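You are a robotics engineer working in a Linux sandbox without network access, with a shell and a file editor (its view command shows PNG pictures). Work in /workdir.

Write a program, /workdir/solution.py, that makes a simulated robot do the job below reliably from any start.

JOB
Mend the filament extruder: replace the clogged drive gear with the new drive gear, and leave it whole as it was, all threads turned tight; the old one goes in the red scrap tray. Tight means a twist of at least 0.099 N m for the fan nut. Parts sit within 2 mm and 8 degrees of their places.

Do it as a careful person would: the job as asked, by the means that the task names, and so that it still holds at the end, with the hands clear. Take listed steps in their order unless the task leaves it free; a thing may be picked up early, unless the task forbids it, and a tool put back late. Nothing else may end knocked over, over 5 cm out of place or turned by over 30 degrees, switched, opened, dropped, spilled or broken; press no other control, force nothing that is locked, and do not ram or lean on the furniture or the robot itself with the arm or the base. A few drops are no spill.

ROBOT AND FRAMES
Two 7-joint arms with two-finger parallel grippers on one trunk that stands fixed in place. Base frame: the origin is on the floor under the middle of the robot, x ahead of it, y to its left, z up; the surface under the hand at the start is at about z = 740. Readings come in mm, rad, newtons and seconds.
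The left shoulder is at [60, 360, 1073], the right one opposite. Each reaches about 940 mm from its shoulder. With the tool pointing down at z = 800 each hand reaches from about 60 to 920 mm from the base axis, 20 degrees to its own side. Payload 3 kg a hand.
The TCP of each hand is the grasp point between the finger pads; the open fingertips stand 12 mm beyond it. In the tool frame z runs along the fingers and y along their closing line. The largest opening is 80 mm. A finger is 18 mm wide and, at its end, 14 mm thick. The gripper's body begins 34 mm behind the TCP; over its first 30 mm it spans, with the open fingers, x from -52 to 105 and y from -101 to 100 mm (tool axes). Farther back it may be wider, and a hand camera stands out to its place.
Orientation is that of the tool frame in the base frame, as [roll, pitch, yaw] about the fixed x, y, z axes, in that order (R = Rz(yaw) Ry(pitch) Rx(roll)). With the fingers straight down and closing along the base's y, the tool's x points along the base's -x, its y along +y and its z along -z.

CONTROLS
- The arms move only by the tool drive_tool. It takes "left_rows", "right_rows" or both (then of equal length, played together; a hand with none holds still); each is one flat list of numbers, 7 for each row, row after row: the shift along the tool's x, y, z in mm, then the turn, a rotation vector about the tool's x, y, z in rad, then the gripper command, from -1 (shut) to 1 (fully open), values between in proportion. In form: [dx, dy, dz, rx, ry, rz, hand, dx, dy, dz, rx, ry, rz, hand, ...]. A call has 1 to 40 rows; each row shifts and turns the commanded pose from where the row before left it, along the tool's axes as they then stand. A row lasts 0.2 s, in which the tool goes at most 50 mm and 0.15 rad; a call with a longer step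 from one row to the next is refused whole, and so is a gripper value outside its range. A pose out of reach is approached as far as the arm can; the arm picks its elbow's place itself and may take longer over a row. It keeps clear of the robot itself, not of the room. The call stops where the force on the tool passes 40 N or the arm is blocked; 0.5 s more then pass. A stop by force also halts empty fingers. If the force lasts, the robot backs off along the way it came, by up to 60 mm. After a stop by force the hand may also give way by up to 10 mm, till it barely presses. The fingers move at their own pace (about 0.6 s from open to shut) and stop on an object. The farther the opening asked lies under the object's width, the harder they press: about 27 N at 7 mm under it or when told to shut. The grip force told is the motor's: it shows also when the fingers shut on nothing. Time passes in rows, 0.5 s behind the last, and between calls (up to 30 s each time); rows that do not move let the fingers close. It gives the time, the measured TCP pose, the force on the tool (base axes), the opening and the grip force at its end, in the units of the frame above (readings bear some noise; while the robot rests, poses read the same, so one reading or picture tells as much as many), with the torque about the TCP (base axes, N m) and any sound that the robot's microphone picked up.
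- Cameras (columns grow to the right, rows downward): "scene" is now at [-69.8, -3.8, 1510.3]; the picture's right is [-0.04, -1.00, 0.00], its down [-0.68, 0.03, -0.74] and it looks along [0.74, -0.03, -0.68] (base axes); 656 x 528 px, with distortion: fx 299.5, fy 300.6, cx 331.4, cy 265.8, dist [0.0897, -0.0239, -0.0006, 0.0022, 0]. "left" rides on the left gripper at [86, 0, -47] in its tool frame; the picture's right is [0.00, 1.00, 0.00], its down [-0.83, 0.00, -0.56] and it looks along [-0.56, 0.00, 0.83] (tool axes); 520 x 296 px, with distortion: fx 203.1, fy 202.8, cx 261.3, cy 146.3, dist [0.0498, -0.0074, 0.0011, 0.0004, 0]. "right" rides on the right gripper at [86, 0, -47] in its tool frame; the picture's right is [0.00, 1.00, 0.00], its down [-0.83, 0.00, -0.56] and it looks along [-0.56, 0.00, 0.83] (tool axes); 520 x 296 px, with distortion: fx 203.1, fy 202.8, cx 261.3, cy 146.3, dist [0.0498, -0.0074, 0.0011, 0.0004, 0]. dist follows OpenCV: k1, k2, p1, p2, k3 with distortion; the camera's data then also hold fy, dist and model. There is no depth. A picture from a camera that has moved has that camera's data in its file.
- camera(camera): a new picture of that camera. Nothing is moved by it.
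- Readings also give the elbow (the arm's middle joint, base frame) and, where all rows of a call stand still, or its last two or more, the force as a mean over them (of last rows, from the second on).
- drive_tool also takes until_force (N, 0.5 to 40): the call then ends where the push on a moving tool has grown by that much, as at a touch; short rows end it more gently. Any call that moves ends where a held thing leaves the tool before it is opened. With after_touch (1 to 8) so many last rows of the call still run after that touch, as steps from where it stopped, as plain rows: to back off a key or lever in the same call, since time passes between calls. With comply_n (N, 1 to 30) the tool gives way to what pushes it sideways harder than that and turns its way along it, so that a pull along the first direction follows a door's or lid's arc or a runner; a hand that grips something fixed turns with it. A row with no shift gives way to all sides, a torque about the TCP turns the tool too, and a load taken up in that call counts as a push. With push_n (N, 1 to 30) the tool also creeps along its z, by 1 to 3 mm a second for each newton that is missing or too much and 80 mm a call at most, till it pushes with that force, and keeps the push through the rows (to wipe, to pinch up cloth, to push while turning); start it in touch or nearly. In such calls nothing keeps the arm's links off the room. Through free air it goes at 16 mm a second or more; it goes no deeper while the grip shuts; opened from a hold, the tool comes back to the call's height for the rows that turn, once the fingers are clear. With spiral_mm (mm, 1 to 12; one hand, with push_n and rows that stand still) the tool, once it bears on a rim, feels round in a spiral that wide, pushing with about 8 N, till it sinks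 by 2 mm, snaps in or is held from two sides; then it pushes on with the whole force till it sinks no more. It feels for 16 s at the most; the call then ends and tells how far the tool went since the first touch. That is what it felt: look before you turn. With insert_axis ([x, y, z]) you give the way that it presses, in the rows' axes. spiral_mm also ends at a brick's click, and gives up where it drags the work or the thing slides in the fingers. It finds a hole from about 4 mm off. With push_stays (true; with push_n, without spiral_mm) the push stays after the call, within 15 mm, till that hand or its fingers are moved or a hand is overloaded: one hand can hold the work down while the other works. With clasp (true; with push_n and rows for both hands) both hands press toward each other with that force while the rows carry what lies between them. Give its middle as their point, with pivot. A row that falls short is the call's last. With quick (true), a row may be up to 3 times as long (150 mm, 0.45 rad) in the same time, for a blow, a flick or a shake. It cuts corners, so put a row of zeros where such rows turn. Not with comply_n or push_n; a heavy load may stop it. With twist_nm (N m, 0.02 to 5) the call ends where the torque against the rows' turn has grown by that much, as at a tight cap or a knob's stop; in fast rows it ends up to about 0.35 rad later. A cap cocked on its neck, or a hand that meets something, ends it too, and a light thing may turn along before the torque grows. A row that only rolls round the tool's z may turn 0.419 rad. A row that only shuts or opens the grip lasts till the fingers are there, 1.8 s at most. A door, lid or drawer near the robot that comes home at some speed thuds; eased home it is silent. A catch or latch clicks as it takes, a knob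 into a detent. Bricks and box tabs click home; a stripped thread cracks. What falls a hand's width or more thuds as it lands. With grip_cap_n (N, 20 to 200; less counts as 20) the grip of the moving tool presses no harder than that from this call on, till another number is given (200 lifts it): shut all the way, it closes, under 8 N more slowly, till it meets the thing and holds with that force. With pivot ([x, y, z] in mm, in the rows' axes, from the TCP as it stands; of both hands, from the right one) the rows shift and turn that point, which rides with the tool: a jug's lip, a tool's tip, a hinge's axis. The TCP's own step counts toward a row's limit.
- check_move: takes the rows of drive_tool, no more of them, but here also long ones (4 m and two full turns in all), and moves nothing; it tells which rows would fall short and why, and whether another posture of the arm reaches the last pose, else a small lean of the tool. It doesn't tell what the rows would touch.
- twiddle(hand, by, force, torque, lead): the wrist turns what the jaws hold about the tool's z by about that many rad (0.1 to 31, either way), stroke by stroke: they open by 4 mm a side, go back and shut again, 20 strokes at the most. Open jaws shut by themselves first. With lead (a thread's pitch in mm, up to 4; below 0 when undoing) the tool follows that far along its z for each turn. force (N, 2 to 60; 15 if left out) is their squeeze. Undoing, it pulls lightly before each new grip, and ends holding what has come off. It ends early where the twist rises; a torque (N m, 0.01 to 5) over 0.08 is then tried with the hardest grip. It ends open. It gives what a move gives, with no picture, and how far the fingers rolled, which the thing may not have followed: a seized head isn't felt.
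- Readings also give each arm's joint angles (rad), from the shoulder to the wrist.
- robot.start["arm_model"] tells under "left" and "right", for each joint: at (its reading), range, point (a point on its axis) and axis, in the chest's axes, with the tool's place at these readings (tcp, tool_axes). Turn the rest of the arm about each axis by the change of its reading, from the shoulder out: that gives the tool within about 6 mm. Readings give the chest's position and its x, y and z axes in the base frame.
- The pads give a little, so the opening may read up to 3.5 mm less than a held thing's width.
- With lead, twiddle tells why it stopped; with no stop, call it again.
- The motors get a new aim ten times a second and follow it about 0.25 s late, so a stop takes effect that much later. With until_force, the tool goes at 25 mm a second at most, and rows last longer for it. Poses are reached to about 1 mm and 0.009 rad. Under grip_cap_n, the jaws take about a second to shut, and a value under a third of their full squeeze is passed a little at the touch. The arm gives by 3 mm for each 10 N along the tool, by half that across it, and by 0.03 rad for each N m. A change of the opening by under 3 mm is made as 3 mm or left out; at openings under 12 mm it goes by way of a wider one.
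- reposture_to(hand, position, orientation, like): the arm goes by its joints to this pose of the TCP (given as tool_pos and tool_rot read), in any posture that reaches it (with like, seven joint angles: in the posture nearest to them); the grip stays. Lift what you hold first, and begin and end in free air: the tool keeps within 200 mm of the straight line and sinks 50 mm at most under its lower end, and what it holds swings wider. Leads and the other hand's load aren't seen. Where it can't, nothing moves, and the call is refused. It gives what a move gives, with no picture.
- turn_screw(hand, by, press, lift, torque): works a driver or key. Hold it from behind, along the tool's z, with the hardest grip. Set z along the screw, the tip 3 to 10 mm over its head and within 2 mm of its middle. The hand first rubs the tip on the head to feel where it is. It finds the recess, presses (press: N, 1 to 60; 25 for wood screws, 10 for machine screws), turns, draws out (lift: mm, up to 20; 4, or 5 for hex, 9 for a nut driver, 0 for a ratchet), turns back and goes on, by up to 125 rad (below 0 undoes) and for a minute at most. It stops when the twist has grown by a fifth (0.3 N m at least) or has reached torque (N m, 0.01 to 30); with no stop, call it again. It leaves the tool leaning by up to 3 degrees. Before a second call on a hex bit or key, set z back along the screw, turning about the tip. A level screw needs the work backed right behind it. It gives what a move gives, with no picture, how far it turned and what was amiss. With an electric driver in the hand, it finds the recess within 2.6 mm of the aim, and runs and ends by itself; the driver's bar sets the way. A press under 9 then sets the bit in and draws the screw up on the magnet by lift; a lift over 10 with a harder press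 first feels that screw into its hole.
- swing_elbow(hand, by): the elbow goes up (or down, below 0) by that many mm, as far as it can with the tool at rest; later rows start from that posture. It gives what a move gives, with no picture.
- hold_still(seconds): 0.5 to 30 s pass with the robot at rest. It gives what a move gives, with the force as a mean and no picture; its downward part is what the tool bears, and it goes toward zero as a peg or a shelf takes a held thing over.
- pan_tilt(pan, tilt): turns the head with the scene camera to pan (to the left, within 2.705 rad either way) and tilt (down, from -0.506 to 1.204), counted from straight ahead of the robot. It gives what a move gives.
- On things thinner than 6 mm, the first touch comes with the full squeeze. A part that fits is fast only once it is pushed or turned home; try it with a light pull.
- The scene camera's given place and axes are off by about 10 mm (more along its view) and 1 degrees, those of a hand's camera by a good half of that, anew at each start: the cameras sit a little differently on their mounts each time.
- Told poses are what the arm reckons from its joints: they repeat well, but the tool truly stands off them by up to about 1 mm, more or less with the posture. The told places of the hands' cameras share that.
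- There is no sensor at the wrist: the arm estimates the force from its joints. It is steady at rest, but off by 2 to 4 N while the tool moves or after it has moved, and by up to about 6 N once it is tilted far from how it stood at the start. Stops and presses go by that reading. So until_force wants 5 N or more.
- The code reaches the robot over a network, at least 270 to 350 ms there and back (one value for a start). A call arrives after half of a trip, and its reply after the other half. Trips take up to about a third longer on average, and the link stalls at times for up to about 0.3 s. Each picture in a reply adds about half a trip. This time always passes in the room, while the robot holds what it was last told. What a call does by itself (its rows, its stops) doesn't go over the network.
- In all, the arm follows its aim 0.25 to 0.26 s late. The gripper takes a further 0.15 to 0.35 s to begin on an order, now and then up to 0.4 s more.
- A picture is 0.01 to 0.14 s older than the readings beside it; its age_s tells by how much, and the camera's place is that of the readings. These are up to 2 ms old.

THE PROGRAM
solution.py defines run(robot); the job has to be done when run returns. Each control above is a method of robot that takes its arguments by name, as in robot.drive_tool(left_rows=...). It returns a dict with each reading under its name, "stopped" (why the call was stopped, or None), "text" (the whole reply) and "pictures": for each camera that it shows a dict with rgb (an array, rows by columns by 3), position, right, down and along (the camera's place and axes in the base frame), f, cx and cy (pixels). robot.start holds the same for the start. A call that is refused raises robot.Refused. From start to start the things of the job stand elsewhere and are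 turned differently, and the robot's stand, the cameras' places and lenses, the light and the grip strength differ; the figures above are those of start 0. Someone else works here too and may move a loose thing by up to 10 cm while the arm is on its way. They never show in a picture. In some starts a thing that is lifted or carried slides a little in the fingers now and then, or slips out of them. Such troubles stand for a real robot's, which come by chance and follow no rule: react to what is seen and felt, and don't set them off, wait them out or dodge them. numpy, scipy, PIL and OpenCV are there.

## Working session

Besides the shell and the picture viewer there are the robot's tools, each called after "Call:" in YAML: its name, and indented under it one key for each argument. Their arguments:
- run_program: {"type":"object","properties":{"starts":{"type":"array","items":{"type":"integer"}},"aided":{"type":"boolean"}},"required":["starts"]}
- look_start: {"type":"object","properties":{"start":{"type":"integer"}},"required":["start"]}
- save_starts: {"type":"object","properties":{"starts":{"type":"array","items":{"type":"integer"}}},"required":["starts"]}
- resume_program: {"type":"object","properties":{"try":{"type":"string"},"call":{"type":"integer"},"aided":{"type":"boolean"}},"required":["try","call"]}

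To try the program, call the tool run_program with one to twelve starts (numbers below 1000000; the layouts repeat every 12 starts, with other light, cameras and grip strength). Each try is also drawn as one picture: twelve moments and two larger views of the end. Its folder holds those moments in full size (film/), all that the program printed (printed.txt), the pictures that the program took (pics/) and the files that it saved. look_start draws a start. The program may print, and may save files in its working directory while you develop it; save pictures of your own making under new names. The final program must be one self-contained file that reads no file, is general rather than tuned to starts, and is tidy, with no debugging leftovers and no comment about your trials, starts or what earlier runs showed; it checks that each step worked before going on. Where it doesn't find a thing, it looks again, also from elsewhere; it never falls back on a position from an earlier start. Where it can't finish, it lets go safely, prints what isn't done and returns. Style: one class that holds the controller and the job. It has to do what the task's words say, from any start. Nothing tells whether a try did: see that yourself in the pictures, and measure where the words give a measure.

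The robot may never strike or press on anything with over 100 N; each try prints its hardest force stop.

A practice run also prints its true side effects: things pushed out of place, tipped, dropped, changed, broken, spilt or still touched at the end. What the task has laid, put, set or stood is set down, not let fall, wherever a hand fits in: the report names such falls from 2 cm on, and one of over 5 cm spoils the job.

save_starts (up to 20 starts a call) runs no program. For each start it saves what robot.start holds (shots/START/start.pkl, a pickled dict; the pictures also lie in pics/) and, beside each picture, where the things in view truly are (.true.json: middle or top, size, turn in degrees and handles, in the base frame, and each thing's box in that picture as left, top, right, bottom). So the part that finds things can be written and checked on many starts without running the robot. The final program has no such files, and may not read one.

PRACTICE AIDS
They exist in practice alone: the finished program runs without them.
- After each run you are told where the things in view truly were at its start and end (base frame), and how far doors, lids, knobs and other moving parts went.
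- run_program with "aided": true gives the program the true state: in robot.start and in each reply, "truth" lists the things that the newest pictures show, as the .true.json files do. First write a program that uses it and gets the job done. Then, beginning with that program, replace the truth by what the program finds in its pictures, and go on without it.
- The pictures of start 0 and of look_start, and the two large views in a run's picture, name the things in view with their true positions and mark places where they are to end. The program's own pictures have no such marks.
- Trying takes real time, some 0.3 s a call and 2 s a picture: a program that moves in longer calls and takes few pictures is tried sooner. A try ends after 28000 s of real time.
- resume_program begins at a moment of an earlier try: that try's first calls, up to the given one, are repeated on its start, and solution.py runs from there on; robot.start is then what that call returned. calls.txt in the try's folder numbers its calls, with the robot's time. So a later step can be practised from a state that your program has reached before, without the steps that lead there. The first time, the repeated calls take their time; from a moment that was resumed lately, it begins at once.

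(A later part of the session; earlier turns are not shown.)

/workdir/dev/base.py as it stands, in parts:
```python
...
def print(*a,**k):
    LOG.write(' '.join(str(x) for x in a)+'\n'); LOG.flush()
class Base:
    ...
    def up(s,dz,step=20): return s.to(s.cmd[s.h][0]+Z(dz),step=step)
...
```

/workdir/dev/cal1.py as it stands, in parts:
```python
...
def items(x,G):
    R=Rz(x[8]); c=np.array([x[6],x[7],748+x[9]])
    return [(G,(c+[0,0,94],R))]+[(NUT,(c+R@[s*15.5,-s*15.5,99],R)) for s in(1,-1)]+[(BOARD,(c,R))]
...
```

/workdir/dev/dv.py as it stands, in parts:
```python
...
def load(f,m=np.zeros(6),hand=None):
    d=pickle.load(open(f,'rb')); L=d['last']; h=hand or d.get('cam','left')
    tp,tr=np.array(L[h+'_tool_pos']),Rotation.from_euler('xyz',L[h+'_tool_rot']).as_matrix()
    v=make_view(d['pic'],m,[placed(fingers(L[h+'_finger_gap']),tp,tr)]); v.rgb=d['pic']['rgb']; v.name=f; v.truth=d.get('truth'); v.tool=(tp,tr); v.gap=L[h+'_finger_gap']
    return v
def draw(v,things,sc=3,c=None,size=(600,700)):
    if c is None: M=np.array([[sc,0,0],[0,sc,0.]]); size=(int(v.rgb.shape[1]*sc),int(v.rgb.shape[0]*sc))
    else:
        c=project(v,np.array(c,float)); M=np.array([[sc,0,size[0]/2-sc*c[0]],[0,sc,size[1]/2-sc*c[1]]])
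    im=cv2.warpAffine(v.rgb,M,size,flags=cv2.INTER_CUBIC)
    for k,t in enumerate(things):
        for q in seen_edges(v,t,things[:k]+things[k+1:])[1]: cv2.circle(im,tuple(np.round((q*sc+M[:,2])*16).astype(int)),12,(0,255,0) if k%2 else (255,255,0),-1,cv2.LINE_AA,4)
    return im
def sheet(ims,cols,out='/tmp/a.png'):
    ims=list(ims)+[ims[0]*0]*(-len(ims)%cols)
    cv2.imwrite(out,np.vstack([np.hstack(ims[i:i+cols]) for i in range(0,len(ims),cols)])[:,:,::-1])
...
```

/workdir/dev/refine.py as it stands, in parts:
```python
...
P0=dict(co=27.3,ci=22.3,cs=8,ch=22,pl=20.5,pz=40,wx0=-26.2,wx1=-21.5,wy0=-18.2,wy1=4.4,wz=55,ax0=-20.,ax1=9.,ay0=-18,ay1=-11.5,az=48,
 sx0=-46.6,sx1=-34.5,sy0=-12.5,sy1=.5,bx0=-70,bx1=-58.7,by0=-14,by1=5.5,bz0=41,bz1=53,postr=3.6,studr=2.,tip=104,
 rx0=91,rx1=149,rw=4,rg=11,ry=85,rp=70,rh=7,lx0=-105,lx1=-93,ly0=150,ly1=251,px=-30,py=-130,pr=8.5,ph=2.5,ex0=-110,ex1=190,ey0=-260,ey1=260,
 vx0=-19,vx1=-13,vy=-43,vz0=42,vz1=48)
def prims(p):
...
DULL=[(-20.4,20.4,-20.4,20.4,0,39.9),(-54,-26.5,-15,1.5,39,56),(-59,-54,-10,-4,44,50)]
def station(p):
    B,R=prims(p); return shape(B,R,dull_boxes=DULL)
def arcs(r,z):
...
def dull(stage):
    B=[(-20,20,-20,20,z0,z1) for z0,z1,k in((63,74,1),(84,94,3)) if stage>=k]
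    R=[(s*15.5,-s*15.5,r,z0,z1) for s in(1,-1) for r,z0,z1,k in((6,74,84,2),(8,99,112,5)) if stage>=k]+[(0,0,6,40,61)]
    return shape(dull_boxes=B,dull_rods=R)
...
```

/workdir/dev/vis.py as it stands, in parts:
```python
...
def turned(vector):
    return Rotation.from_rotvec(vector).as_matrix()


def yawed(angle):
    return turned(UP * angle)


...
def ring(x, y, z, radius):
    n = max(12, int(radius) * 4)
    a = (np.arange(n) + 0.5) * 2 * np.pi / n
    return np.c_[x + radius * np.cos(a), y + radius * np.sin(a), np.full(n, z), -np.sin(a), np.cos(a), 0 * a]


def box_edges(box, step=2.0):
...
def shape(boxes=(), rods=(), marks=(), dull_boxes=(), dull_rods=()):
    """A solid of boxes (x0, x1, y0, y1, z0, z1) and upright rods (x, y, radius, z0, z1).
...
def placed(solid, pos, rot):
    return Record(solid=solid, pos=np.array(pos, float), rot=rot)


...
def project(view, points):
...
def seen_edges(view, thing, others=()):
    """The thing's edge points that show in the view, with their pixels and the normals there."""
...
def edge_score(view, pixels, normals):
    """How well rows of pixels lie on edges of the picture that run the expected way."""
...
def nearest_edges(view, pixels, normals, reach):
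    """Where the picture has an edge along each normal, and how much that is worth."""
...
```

View /tmp/a.png

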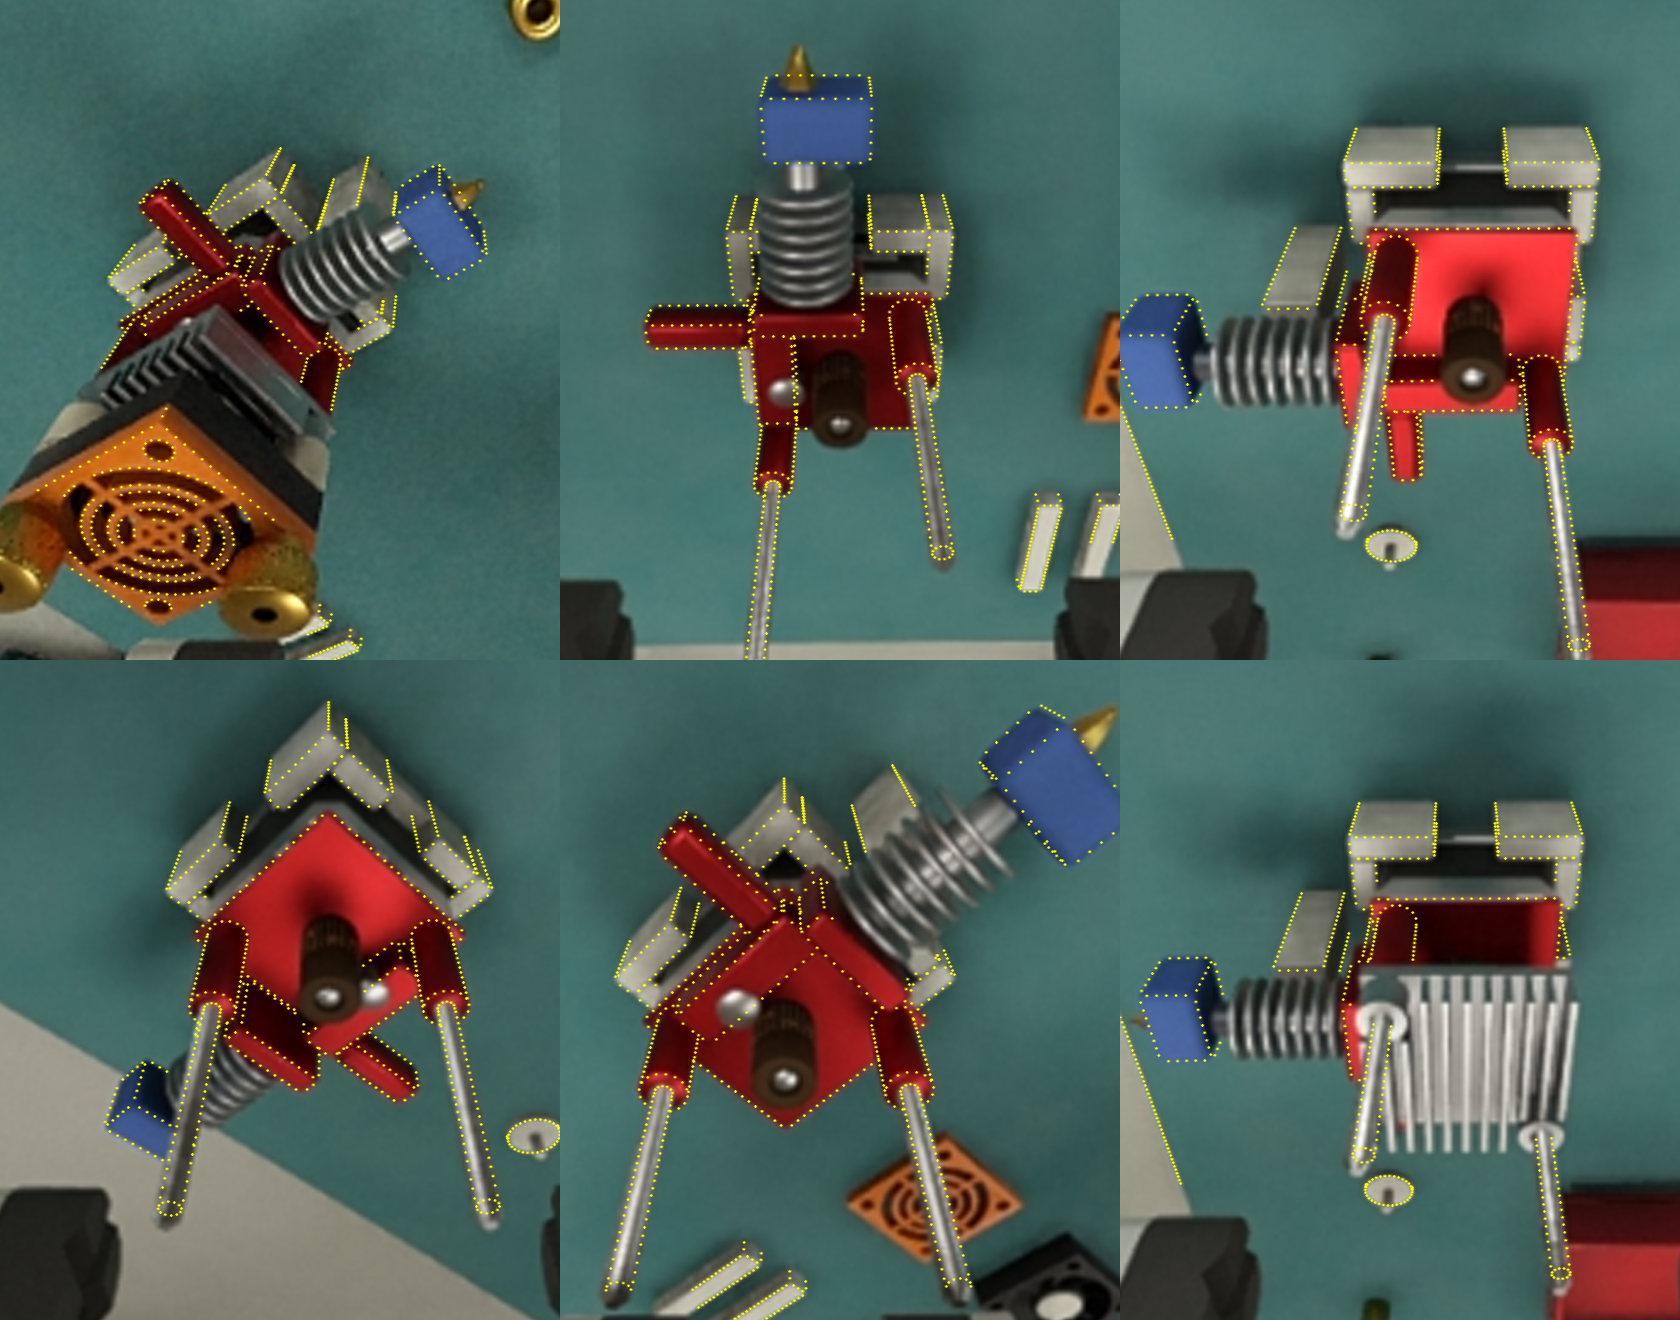

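```bash
cd /workdir; python3 - <<'EOF'
s=open('dev/refine.py').read()
s=s.replace("B,R=prims(p); return shape(B,R,dull_boxes=DULL)","B,R=prims(p); return shape([b for b in B if b[4]!=b[5]],R,marks=[box_edges(b,2 if b[1]-b[0]<100 else 5) for b in B if b[4]==b[5]],dull_boxes=DULL)")
s=s.replace("studr=2.,tip=104","studr=1.7,tip=104").replace("rx1=149","rx1=141").replace("postr=3.6","postr=4.2")
open('dev/refine.py','w').write(s)
EOF
python3 dev/refine.py | tail -3
cat > dev/t.py <<'EOF'
from dv import *
cal=pickle.load(open('dev/cal.pkl','rb')); x=cal['b7']; ims=[]
for f,P in(('008_start7/heat_pre',(744,260,753)),('008_start7/cool_pre',(743,195,753)),('008_start7/nylonA_pre',(689.5,220.5,753)),('008_start7/nutA_pre',(644,159.5,754)),('008_start7/new _pre',(624,-76,758)),('009_start7/B_touch',(669,127,754)),
   ('008_start7/heat_lift',None),('008_start7/cool_lift',None),('008_start7/nylonA_lift',None),('008_start7/nutA_lift',None),('008_start7/new _lift',None),('008_start7/clog_held',None)):
    v=load(f'runs/{f}.pkl',x[:6]); big='heat' in f or 'cool' in f
    ims.append(draw(v,[],4 if big else 8,P if P else v.tool[0]-[0,0,8],(440,440)))
sheet([ims[i] for i in(0,1,6,7,2,3,4,5,8,9,10,11)],4)
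EOF
rm /tmp/a.png; python3 dev/t.py
```

```text
5 0.18418356154976
{'co': 27.48, 'ci': 21.87, 'cs': 7.72, 'ch': 21.54, 'pl': 21.03, 'pz': 39.19, 'wx0': -26.51, 'wx1': -21.34, 'wy0': -17.72, 'wy1': 4.67, 'wz': 55.62, 'ax0': -19.37, 'ax1': 10.14, 'ay0': -19.74, 'ay1': -10.87, 'az': 48.47, 'sx0': -45.96, 'sx1': -34.13, 'sy0': -12.66, 'sy1': 0.69, 'bx0': -69.75, 'bx1': -58.23, 'by0': -13.36, 'by1': 5.56, 'bz0': 39.15, 'bz1': 52.93, 'postr': 4.31, 'studr': 1.61, 'tip': 103.47, 'rx0': 90.8, 'rx1': 141.17, 'rw': 4.01, 'rg': 11.06, 'ry': 85.28, 'rp': 70.42, 'rh': 6.77, 'lx0': -105.23, 'lx1': -92.69, 'ly0': 150.1, 'ly1': 251.07, 'px': -29.46, 'py': -131.12, 'pr': 8.88, 'ph': 1.54, 'ex0': -108.76, 'ex1': 188.65, 'ey0': -258.68, 'ey1': 258.59, 'vx0': -19.12, 'vx1': -12.74, 'vy': -42.3, 'vz0': 40.83, 'vz1': 48.34}
view pose sd [0.34 0.25 0.21 2.81 2.24 2.41] [-0.04 -0.02  0.28 -0.05 -1.08 -0.01]
```

View /tmp/a.png

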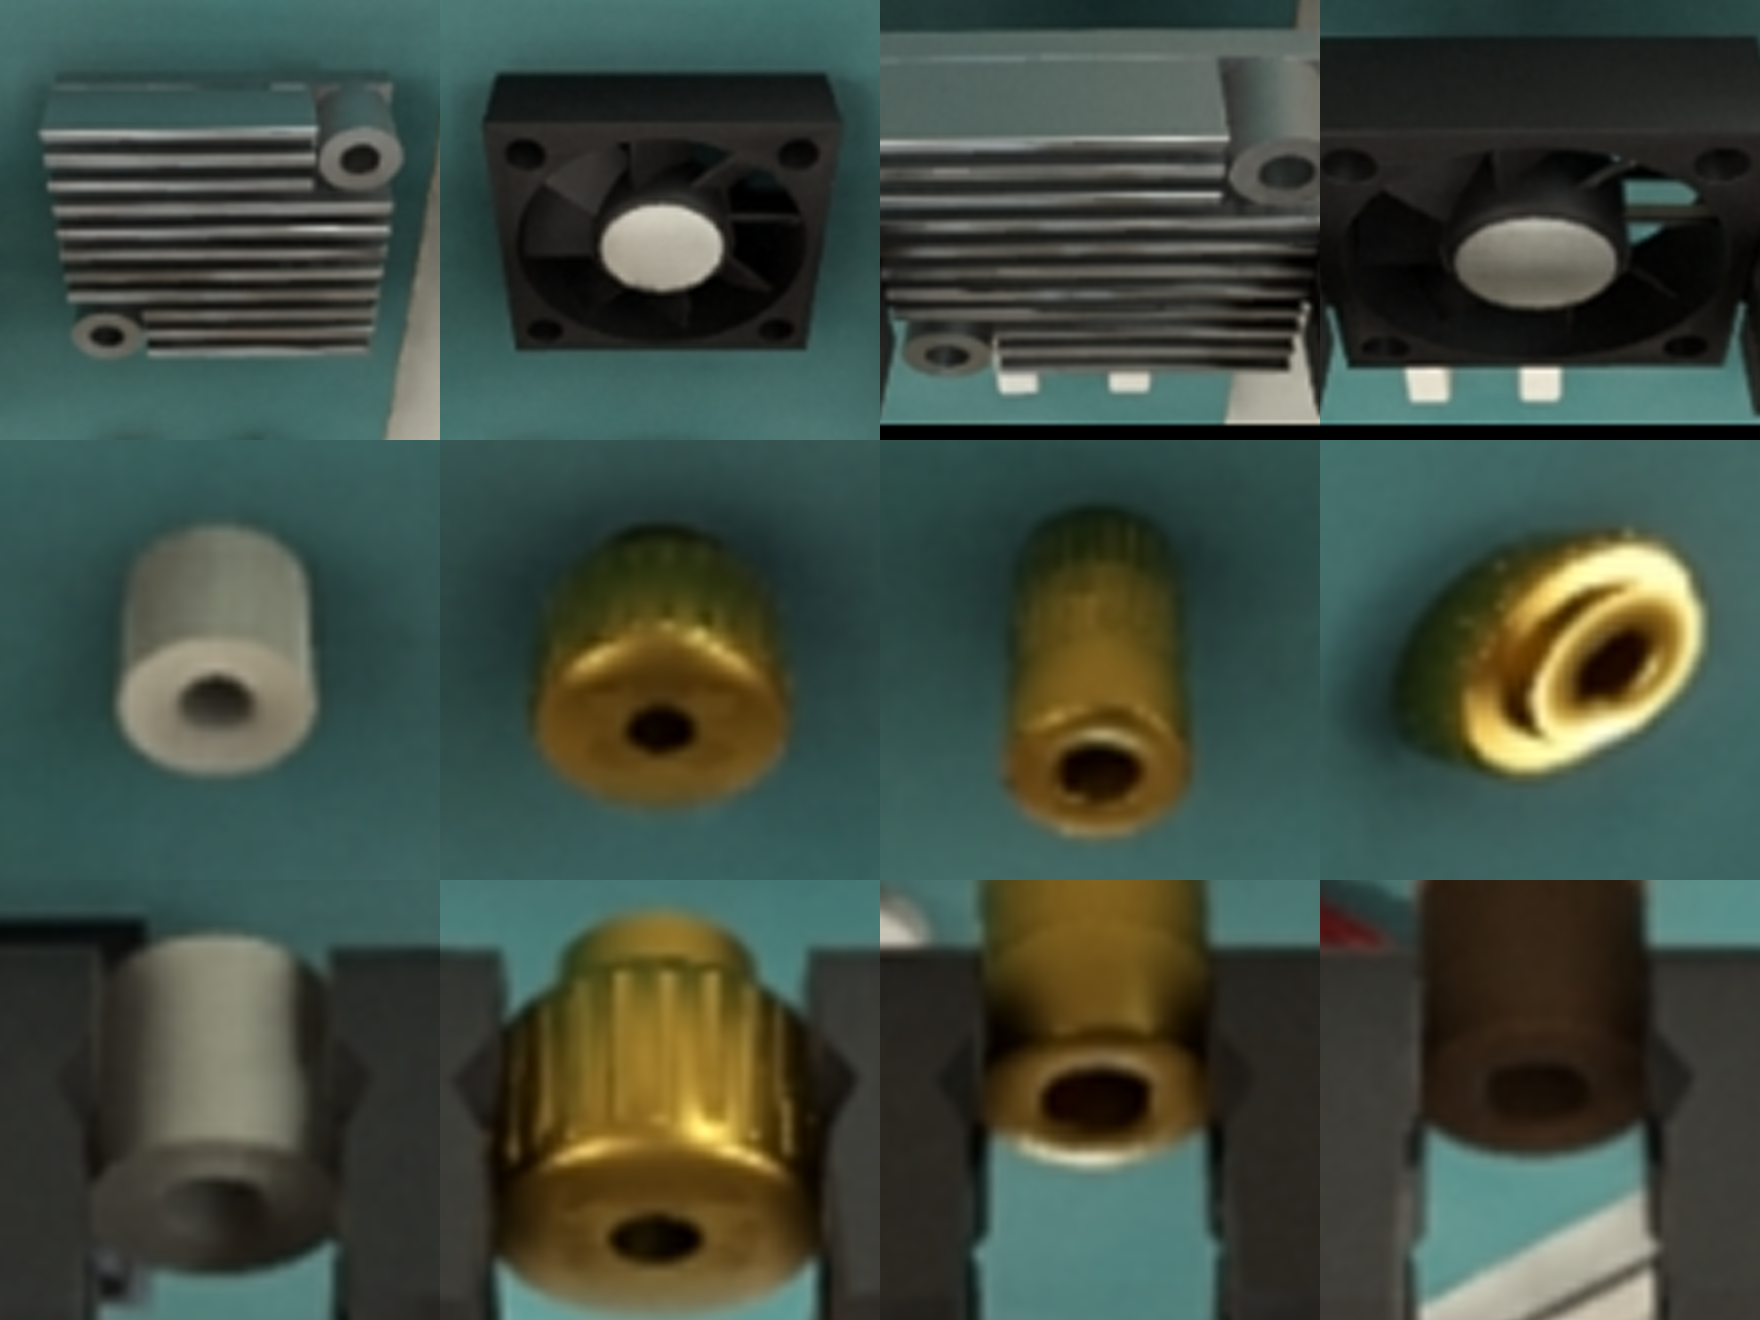

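```bash
cd /workdir; cat > dev/refine2.py <<'EOF'
from dv import *
from refine import P0,DULL,dull
P=dict(pickle.load(open('dev/model.pkl','rb'))); P.update(rp=70,ry=85,rg=11,px=-30,py=-130,ph=3,r0=17.5,r1=13.35,r2=11.65,r3=8.85,r4=7.15,r5=4.35,gh=2.5,gs=20,gz=5,hs=15.5)
from refine import prims
FIX=('rp','ry','rg','px','py','hs')
def both(p):
    B,R=prims(p); g=Record(**p)
    return B+[(-g.gs,g.gs,-g.gs,g.gs,94,94+g.gz)],R+[(0,0,p['r%d'%i],99,94+g.gz) for i in range(6)]+[(a*g.hs,b*g.hs,g.gh,99,94+g.gz) for a in(1,-1) for b in(1,-1)]
def solids(p):
    B,R=both(p); g=Record(**p)
    S=shape([b for b in B[:-1] if b[4]!=b[5]],R[:5],marks=[box_edges(b,2 if b[1]-b[0]<100 else 5) for b in B if b[4]==b[5]],dull_boxes=DULL)
    arcs=lambda c:c[(abs(c[:,:2])>1.4).all(1)]
    return S,shape(B[-1:],marks=[arcs(ring(r[0],r[1],r[4],r[2])) for r in R[5:]])
cal=pickle.load(open('dev/cal.pkl','rb')); V=[]
for s in(0,1,2,7):
    for i in range(7): V.append((load(f'runs/004_start{s}/v{i}.pkl',cal[s][:6]),cal[s][6:8],5,s))
for s,off in((1,(-.5,-.3)),(7,(-1.2,-.5))):
    x=cal['b%d'%s]
    for n,st in[('g%d'%i,0) for i in range(6)]+[('h%d'%i,1) for i in range(3)]+[('s0',4),('s1',4),('fan_gone',2)]: V.append((load(f'runs/006_start{s}/{n}.pkl',x[:6]),x[6:8]+off,st,s))
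p=dict(P); keys=[k for k in p if k not in FIX]; X=np.zeros((len(V),6)); F=np.zeros(4); SI={0:0,1:1,2:2,7:3}
def pose(k,x): return np.r_[V[k][1],748]+x[:3],turned(x[3:])
for it,reach in enumerate((2.5,2,1.5,1.5,1.5,1.5)):
    S,Gd=solids(p); rows=[]; B,Rd=(np.array(a,float) for a in both(p))
    DD=[[(np.array(a)-b)*100 for a,b in zip(both({**p,key:p[key]+.01}),(B,Rd))] for key in keys]
    for k,(v,C,st,s) in enumerate(V):
        c,R=pose(k,X[k]); T=[placed(S,c,R),placed(dull(st),c,R)]+([placed(Gd,c,R)] if st>=4 else [])
        for j in(0,2)[:len(T)-1]:
            L,uv,n=seen_edges(v,T[j],T[:j]+T[j+1:]); q,w=nearest_edges(v,uv,n,reach if j==0 else 1.5); D=np.zeros((len(L),3,len(keys)))
            for i,(dB,dR) in enumerate(DD):
                for b,d in zip(B,dB):
                    if d.any():
                        ins=((L>=b[0::2]-1e-6)&(L<=b[1::2]+1e-6)).all(1)
                        for c6 in np.nonzero(d)[0]: D[ins&(abs(L[:,c6//2]-b[c6])<1e-6),c6//2,i]=d[c6]
                for r,d in zip(Rd,dR):
                    if d.any():
                        o=L[:,:2]-r[:2]; ins=abs(np.hypot(*o.T)-r[2])<1e-6
                        D[ins,:2,i]=d[:2]+d[2]*o[ins]/r[2]; D[ins&(abs(L[:,2]-r[4])<1e-6),2,i]=d[4]
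            W=L@R.T+c; G=np.stack([((project(v,W+e*.01)-uv)*n).sum(1)*100 for e in np.eye(3)],1)
            J=np.zeros((len(L),len(keys)+6*len(V)+4)); J[:,:len(keys)]=np.einsum('ni,nik->nk',G,D)
            J[:,len(keys)+6*k:len(keys)+6*k+6]=np.c_[G,np.cross(W-c,G)]; J[:,-4+SI[s]]=((uv-v.lens[:2,2])*n).sum(1)
            rows.append((J,((q-uv)*n).sum(1),w*(np.where(abs(L[:,:2]).max(1)>109,.4,1))))
    J,r,w=(np.concatenate(a) for a in zip(*rows)); d=np.zeros(J.shape[1])
    pri=np.r_[np.full(len(keys),1/3.),np.tile([1/1.,1/1.,1/2.,1/.006,1/.006,1/.006],len(V)),[1/float(sys.argv[1])]*4]**2; cur=np.r_[[p[k]-P[k] for k in keys],X.ravel(),F]
    for _ in range(6):
        ww=w/(1+((r-J@d)/(reach/4))**2)/0.6**2; H=J.T@(J*ww[:,None])+np.diag(pri); d=np.linalg.solve(H,J.T@(ww*r)-pri*cur)
    for i,k in enumerate(keys): p[k]+=d[i]
    X+=d[len(keys):-4].reshape(-1,6); F+=d[-4:]
    for v,C,st,s in V: v.lens[[0,1],[0,1]]*=1+d[-4+SI[s]]
print(np.median(abs(r-J@d)[w>.3]),'focal',F*100)
print({k:round(float(x),2) for k,x in p.items()}); print('view pose sd',X.std(0)*[1,1,1,1e3,1e3,1e3],X.mean(0)*[1,1,1,1e3,1e3,1e3])
EOF
python3 dev/refine2.py 1e-6 & python3 dev/refine2.py 0.02 > /tmp/o2; wait; cat /tmp/o2
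```

```text
0.1594575334023864 focal [-0.  0.  0. -0.]
{'co': 27.44, 'ci': 21.8, 'cs': 7.69, 'ch': 21.21, 'pl': 20.97, 'pz': 38.81, 'wx0': -26.76, 'wx1': -21.35, 'wy0': -17.67, 'wy1': 4.62, 'wz': 55.27, 'ax0': -19.41, 'ax1': 10.09, 'ay0': -19.72, 'ay1': -10.85, 'az': 48.17, 'sx0': -45.9, 'sx1': -34.11, 'sy0': -12.71, 'sy1': 0.71, 'bx0': -69.64, 'bx1': -58.14, 'by0': -13.35, 'by1': 5.53, 'bz0': 38.84, 'bz1': 52.63, 'postr': 4.3, 'studr': 1.65, 'tip': 102.83, 'rx0': 90.25, 'rx1': 140.32, 'rw': 3.98, 'rg': 11.0, 'ry': 85.0, 'rp': 70.0, 'rh': 6.82, 'lx0': -105.05, 'lx1': -92.54, 'ly0': 149.61, 'ly1': 250.19, 'px': -30.0, 'py': -130.0, 'pr': 8.84, 'ph': 2.43, 'ex0': -108.56, 'ex1': 187.7, 'ey0': -257.93, 'ey1': 257.5, 'vx0': -19.13, 'vx1': -12.75, 'vy': -42.24, 'vz0': 40.54, 'vz1': 48.03, 'r0': 17.23, 'r1': 13.73, 'r2': 11.68, 'r3': 9.21, 'r4': 7.2, 'r5': 4.68, 'gh': 2.14, 'gs': 20.05, 'gz': 4.44, 'hs': 15.5}
view pose sd [0.33 0.22 0.23 2.63 2.33 2.38] [-0.14  0.06  0.93  0.29 -1.62  0.15]
0.15965263899991916 focal [0.02 0.13 0.11 0.01]
{'co': 27.44, 'ci': 21.8, 'cs': 7.7, 'ch': 21.21, 'pl': 20.97, 'pz': 38.8, 'wx0': -26.77, 'wx1': -21.35, 'wy0': -17.68, 'wy1': 4.62, 'wz': 55.26, 'ax0': -19.44, 'ax1': 10.1, 'ay0': -19.72, 'ay1': -10.85, 'az': 48.16, 'sx0': -45.9, 'sx1': -34.11, 'sy0': -12.7, 'sy1': 0.71, 'bx0': -69.65, 'bx1': -58.16, 'by0': -13.35, 'by1': 5.53, 'bz0': 38.83, 'bz1': 52.62, 'postr': 4.3, 'studr': 1.65, 'tip': 102.86, 'rx0': 90.25, 'rx1': 140.33, 'rw': 3.98, 'rg': 11.0, 'ry': 85.0, 'rp': 70.0, 'rh': 6.82, 'lx0': -105.05, 'lx1': -92.55, 'ly0': 149.62, 'ly1': 250.19, 'px': -30.0, 'py': -130.0, 'pr': 8.84, 'ph': 2.42, 'ex0': -108.56, 'ex1': 187.7, 'ey0': -257.88, 'ey1': 257.5, 'vx0': -19.13, 'vx1': -12.76, 'vy': -42.24, 'vz0': 40.54, 'vz1': 48.02, 'r0': 17.24, 'r1':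 13.74, 'r2': 11.69, 'r3': 9.22, 'r4': 7.2, 'r5': 4.68, 'gh': 2.14, 'gs': 20.06, 'gz': 4.44, 'hs': 15.5}
view pose sd [0.33 0.22 0.2  2.52 2.23 2.35] [-0.1   0.04  0.82  0.29 -1.5   0.14]
```

```bash
cd /workdir; cat >> dev/vis.py <<'EOF'


def match(view, thing, others=()):
    _, pixels, normals = seen_edges(view, thing, others)
    return float(edge_score(view, pixels[None], normals)[0]) if len(pixels) > 12 else -1.0


def search(view, thing, others, span, step=0.7, turns=(0.0,)):
    """The level shift and turn of the thing, within the span, that fits the picture best."""
    steps = np.arange(-round(span / step), round(span / step) + 1) * step
    shifts = np.array([(x, y, 0) for x in steps for y in steps])
    best, score = thing, -1.0
    for turn in turns:
        trial = placed(thing.solid, thing.pos, yawed(turn) @ thing.rot)
        points, pixels, normals = seen_edges(view, trial, others)
        if len(points) > 12:
            some = slice(None, None, 1 + len(points) // 200)
            scores = edge_score(view, project(view, points[some] @ trial.rot.T + trial.pos + shifts[:, None]), normals[some])
            if scores.max() > score:
                best, score = placed(thing.solid, thing.pos + shifts[scores.argmax()], trial.rot), scores.max()
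    return best


def refine(view, thing, others, slack, frame=np.eye(3), reaches=(2.0, 1.5, 1.2)):
    """Pulls the thing's edges onto the picture's; slack is how far it may shift and turn along the frame's axes."""
    change = np.zeros(6)
    for reach in reaches:
        moved = placed(thing.solid, thing.pos + frame @ change[:3], turned(frame @ change[3:]) @ thing.rot)
        points, pixels, normals = seen_edges(view, moved, others)
        if len(points) <= 12:
            break
        found, weight = nearest_edges(view, pixels, normals, reach)
        arms = points @ moved.rot.T
        pull = np.stack([((project(view, moved.pos + arms + 0.01 * e) - pixels) * normals).sum(1) for e in np.eye(3)], 1)
        slopes = 100 * np.c_[pull @ frame, np.cross(arms, pull) @ frame]
        miss, prior, step = ((found - pixels) * normals).sum(1), 1 / np.square(slack), np.zeros(6)
        for _ in range(6):
            trust = weight / (1 + ((miss - slopes @ step) / (reach / 3)) ** 2)
            step = np.linalg.solve(slopes.T @ (slopes * trust[:, None]) + np.diag(prior), slopes.T @ (trust * miss) - prior * change)
        change += step
    moved = placed(thing.solid, thing.pos + frame @ change[:3], turned(frame @ change[3:]) @ thing.rot)
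    moved.score = match(view, moved, others)
    return moved


# ---------------------------------------------------------------- the kit
# The station's frame: origin on the board under the motor shaft, x away from the nozzle, z up.

STUDS = ((-15.5, 15.5), (15.5, -15.5))
STUD_TOP, SHAFT_TOP, MAT = 106.0, 60.0, 0.55
MAT_BOX = (-108.4, 187.8, -257.8, 257.8, MAT, MAT)
CORNERS = [(a, b) for a in (1, -1) for b in (1, -1)]
RAILS = [(90.3, 140.3, y - 4, y + 4, MAT, 7.4) for y in (74, 96, 144, 166, 214, 236)]
CRADLE = [(*sorted((a * x0, a * x1)), *sorted((b * y0, b * y1)), MAT, 21.8) for a, b in CORNERS
          for x0, x1, y0, y1 in ((7.7, 27.4, 21.8, 27.4), (21.8, 27.4, 7.7, 21.8))]
STATION = shape(
    boxes=[*CRADLE, *RAILS, (-26.7, -21.3, -17.7, 4.6, 40, 55.8), (-19.4, 10.1, -19.7, -10.9, 40, 48.7),
           (-45.9, -34.1, -12.7, 0.7, MAT, 38), (-69.6, -58.1, -13.4, 5.5, 39.4, 53.2), (-19.1, -12.8, -42.2, -20, 41.1, 48.6)],
    rods=[(-30, -130, 8.8, MAT, 3.0), *((x, y, *r) for x, y in STUDS for r in ((4.3, 40, 63), (1.7, 63, 103.5)))],
    marks=[box_edges(MAT_BOX, 6), box_edges((-105, -92.5, 149.6, 250.2, MAT, MAT), 4), box_edges((-21, 21, -21, 21, 39.4, 39.4))],
    dull_boxes=[(-20.6, 20.6, -20.6, 20.6, 0, 39.3), (-54, -26.8, -15, 1.5, 39, 56), (-59, -54, -10, -4, 44, 50),
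                (-77, -69.7, -10, -4, 43, 50)],
    dull_rods=[(-30, -130, 2.5, 3, 14), (0, 0, 2.5, 40, SHAFT_TOP)])


def grille(radius):
    edges = ring(0, 0, 5, radius)
    return edges[(abs(edges[:, :2]) > 1.4).all(1)]


GUARD = shape([(-20, 20, -20, 20, 0, 5)], marks=[*(grille(r) for r in (17.2, 13.7, 11.7, 9.2, 7.2, 4.7)),
                                                 *(ring(15.5 * a, 15.5 * b, 5, 2.15) for a, b in CORNERS)])
FAN = shape([(-20, 20, -20, 20, 0, 10)], marks=[ring(0, 0, 10, 7.3), ring(0, 0, 10, 7.3), ring(0, 0, 10, 18),
                                                *(ring(15.5 * a, 15.5 * b, 10, 2.3) for a, b in CORNERS)])
SINK = shape([(-19.9, -11, -20, 10.5, 0, 11), (11, 19.9, -10.5, 20, 0, 11)], rods=[(x, y, 4.6, 3, 11) for x, y in STUDS],
             marks=[*(ring(x, y, 11, 2.3) for x, y in STUDS for _ in range(2)), box_edges((-20, 20, -20, 20, 0, 0))],
             dull_boxes=[(-11, 11, -20, 20, 0, 11), (-20, 20, -20, 20, 0, 3)])
SPACER = shape(rods=[(0, 0, 6, 0, 10)], marks=[ring(0, 0, 10, 2.3)])
NUT = shape(rods=[(0, 0, 7.9, 3.2, 12.4), (0, 0, 5, 0, 3.2)], marks=[ring(0, 0, 13, 2.1)] * 2)
GEAR = shape(rods=[(0, 0, 5.9, 0, 20.8)], marks=[ring(0, 0, 21, 2.7)] * 2)
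EOF
cat > dev/t.py <<'EOF'
from dv import *
from refine import dull
import time
cal=pickle.load(open('dev/cal.pkl','rb')); m=cal['b7'][:6].copy(); C=np.r_[714.,29.4,748]
rng=np.random.default_rng(0)
for f,st in[('006_start7/'+n,s) for n,s in(('v1',5),('v3',5),('v4',5),('v6',5),('nutA_held',5),('nutB_held',4),('s0',4),('s1',4),('guard_held',3),('fan_held',2),('h0',1),('h2',1),('heat_held',0),('g0',0),('g3',0),('g4',0))]+[('008_start7/'+n,s) for n,s in(('clog_held',0),('new _over',0),('new_done',0),('heat_over',0),('nylonA_over',1),('nylonB_over',2),('cool_over',2),('guard_over',3),('guard_done',4),('nut_over',4)) ]:
    try: v=load(f'runs/{f}.pkl',m)
    except FileNotFoundError: continue
    if v.gap<45: v.blockers.append(placed(shape(dull_boxes=[(-v.gap/2-1,v.gap/2+1,-v.gap/2-1,v.gap/2+1,0,14+16*('clog' in f or 'new' in f))]),*v.tool))
    c=C+np.r_[rng.normal(0,1.5,2),0]; O=[placed(dull(st),C,np.eye(3))]; t0=time.time()
    s=search(v,placed(STATION,c,np.eye(3)),O,5,turns=(0,)); s=refine(v,s,O,(3,3,.5,.003,.003,.01))
    print(f.ljust(26),s.pos+s.rot@[0,0,100]-C,Rotation.from_matrix(s.rot).as_rotvec()*1000,round(s.score,2),round(time.time()-t0,2))
ims=[]
for f,S,P in(('heat_pre',SINK,(744,260)),('cool_pre',FAN,(743,195)),('guard_pre',GUARD,(745,129)),('nylonA_pre',SPACER,(689.5,220.5)),('nutA_pre',NUT,(644,159.5)),('new _pre',GEAR,(624,-76))):
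  for suf in('pre','at'):
    v=load(f'runs/008_start7/{f[:-3]+suf}.pkl',m); t=placed(S,(*P,748)+np.r_[rng.normal(0,2,2),0],np.eye(3))
    t=search(v,t,[],8,turns=(-.06,0,.06)); t=refine(v,t,[],(3,3,.01,1e-4,1e-4,.1)); print(f,suf,t.pos,Rotation.from_matrix(t.rot).as_rotvec()*1000,round(t.score,2))
    ims.append(draw(v,[t],4 if S in(SINK,FAN,GUARD) else 8,t.pos+[0,0,6],(440,420))) if False else ims.append(draw(v,[t],3.6 if any(S is x for x in(SINK,FAN,GUARD)) else 7,t.pos+[0,0,7],(420,380)))
sheet(ims,4)
EOF
sed -i 's/ims.append(draw(v,\[t\],4 if S in.* if False else //' dev/t.py; rm /tmp/a.png; python3 dev/t.py
```

```text
006_start7/v1              [ -0.04   0.42 100.54] [ 1.72 -3.01 -3.03] 0.6 0.06
006_start7/v3              [  0.03  -0.25 100.66] [ 3.59 -1.94 -2.64] 0.54 0.06
006_start7/v4              [  0.3    0.51 100.36] [ 0.57 -1.68 -3.46] 0.57 0.06
006_start7/v6              [  0.78   0.54 100.26] [-0.11 -2.26 -0.53] 0.56 0.06
006_start7/nutA_held       [ -0.56  -0.6  100.47] [ 3.73 -1.09 -0.84] 0.57 0.06
006_start7/nutB_held       [ -1.22  -1.16 100.47] [ 3.86 -0.96 -1.38] 0.54 0.06
006_start7/s0              [ -1.51  -0.52 100.35] [ 1.74 -2.58 -1.77] 0.58 0.06
006_start7/s1              [ -1.16  -0.27 100.6 ] [ 0.48 -2.   -1.64] 0.58 0.06
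006_start7/guard_held      [ -1.55  -0.45 100.42] [ 1.82 -3.1  -1.56] 0.57 0.06
006_start7/fan_held        [ -1.33  -0.52 100.37] [ 2.6  -2.93 -0.91] 0.57 0.06
006_start7/h0              [ -1.64  -0.42 100.4 ] [ 2.21 -2.91 -1.39] 0.58 0.06
006_start7/h2              [ -0.68  -0.33 100.29] [-0.52 -0.83 -1.49] 0.59 0.06
006_start7/heat_held       [ -1.63  -0.41 100.33] [ 2.22 -3.31 -1.44] 0.57 0.07
006_start7/g0              [ -1.32  -0.34 100.7 ] [ 2.11 -2.83 -1.51] 0.56 0.06
006_start7/g3              [ -0.59   0.31 100.44] [-1.26 -0.3  -2.38] 0.6 0.06
006_start7/g4              [ -0.5   -0.24 100.35] [ 0.11  1.32 -1.66] 0.51 0.06
008_start7/clog_held       [ -1.    -0.02 100.42] [ 0.49 -1.56 -1.95] 0.61 0.06
008_start7/new_done        [ -1.39  -0.14 100.5 ] [ 2.81 -2.08 -1.11] 0.59 0.06
008_start7/heat_over       [ -1.47  -0.34 100.63] [ 2.2  -2.66 -1.16] 0.57 0.06
008_start7/nylonA_over     [ -1.41  -0.27 100.42] [ 2.1  -2.71 -2.28] 0.59 0.06
008_start7/nylonB_over     [ -1.43  -0.17 100.58] [ 2.3  -2.78 -1.17] 0.58 0.06
008_start7/cool_over       [ -1.35  -0.23 100.59] [ 1.99 -2.63 -1.2 ] 0.6 0.06
008_start7/guard_over      [ -0.6    0.03 100.45] [-1.51 -0.92 -2.  ] 0.6 0.06
008_start7/guard_done      [ -0.56  -0.22 100.45] [-0.74 -0.81 -1.88] 0.56 0.06
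008_start7/nut_over        [ -1.27  -0.6  100.56] [ 3.46 -1.28  2.89] 0.57 0.06
heat_pre pre [743.69 260.36 748.  ] [-0.   -0.   -8.25] 0.55
heat_pre at [743.88 260.21 748.  ] [-0.   -0.   -7.36] 0.49
cool_pre pre [742.9  195.11 748.  ] [ 0.   -0.   -4.38] 0.61
cool_pre at [743.64 195.18 748.  ] [ 0.   -0.01 -5.34] 0.54
guard_pre pre [744.71 128.64 748.  ] [-0.    0.   -6.86] 0.77
guard_pre at [744.8  128.62 748.  ] [-0.01 -0.   -9.59] 0.7
nylonA_pre pre [688.33 220.29 748.  ] [ 0. -0. 60.] 0.68
nylonA_pre at [688.12 220.05 748.  ] [ 0. -0. -0.] 0.48
nutA_pre pre [642.76 159.58 748.  ] [-0.  0. -0.] 0.54
nutA_pre at [643.15 159.55 748.  ] [-0.    0.   -0.01] 0.47
new _pre pre [623.59 -76.08 748.  ] [ 0.  0. 60.] 0.52
new _pre at [623.9  -76.33 748.  ] [-0. -0. 60.] 0.47
```

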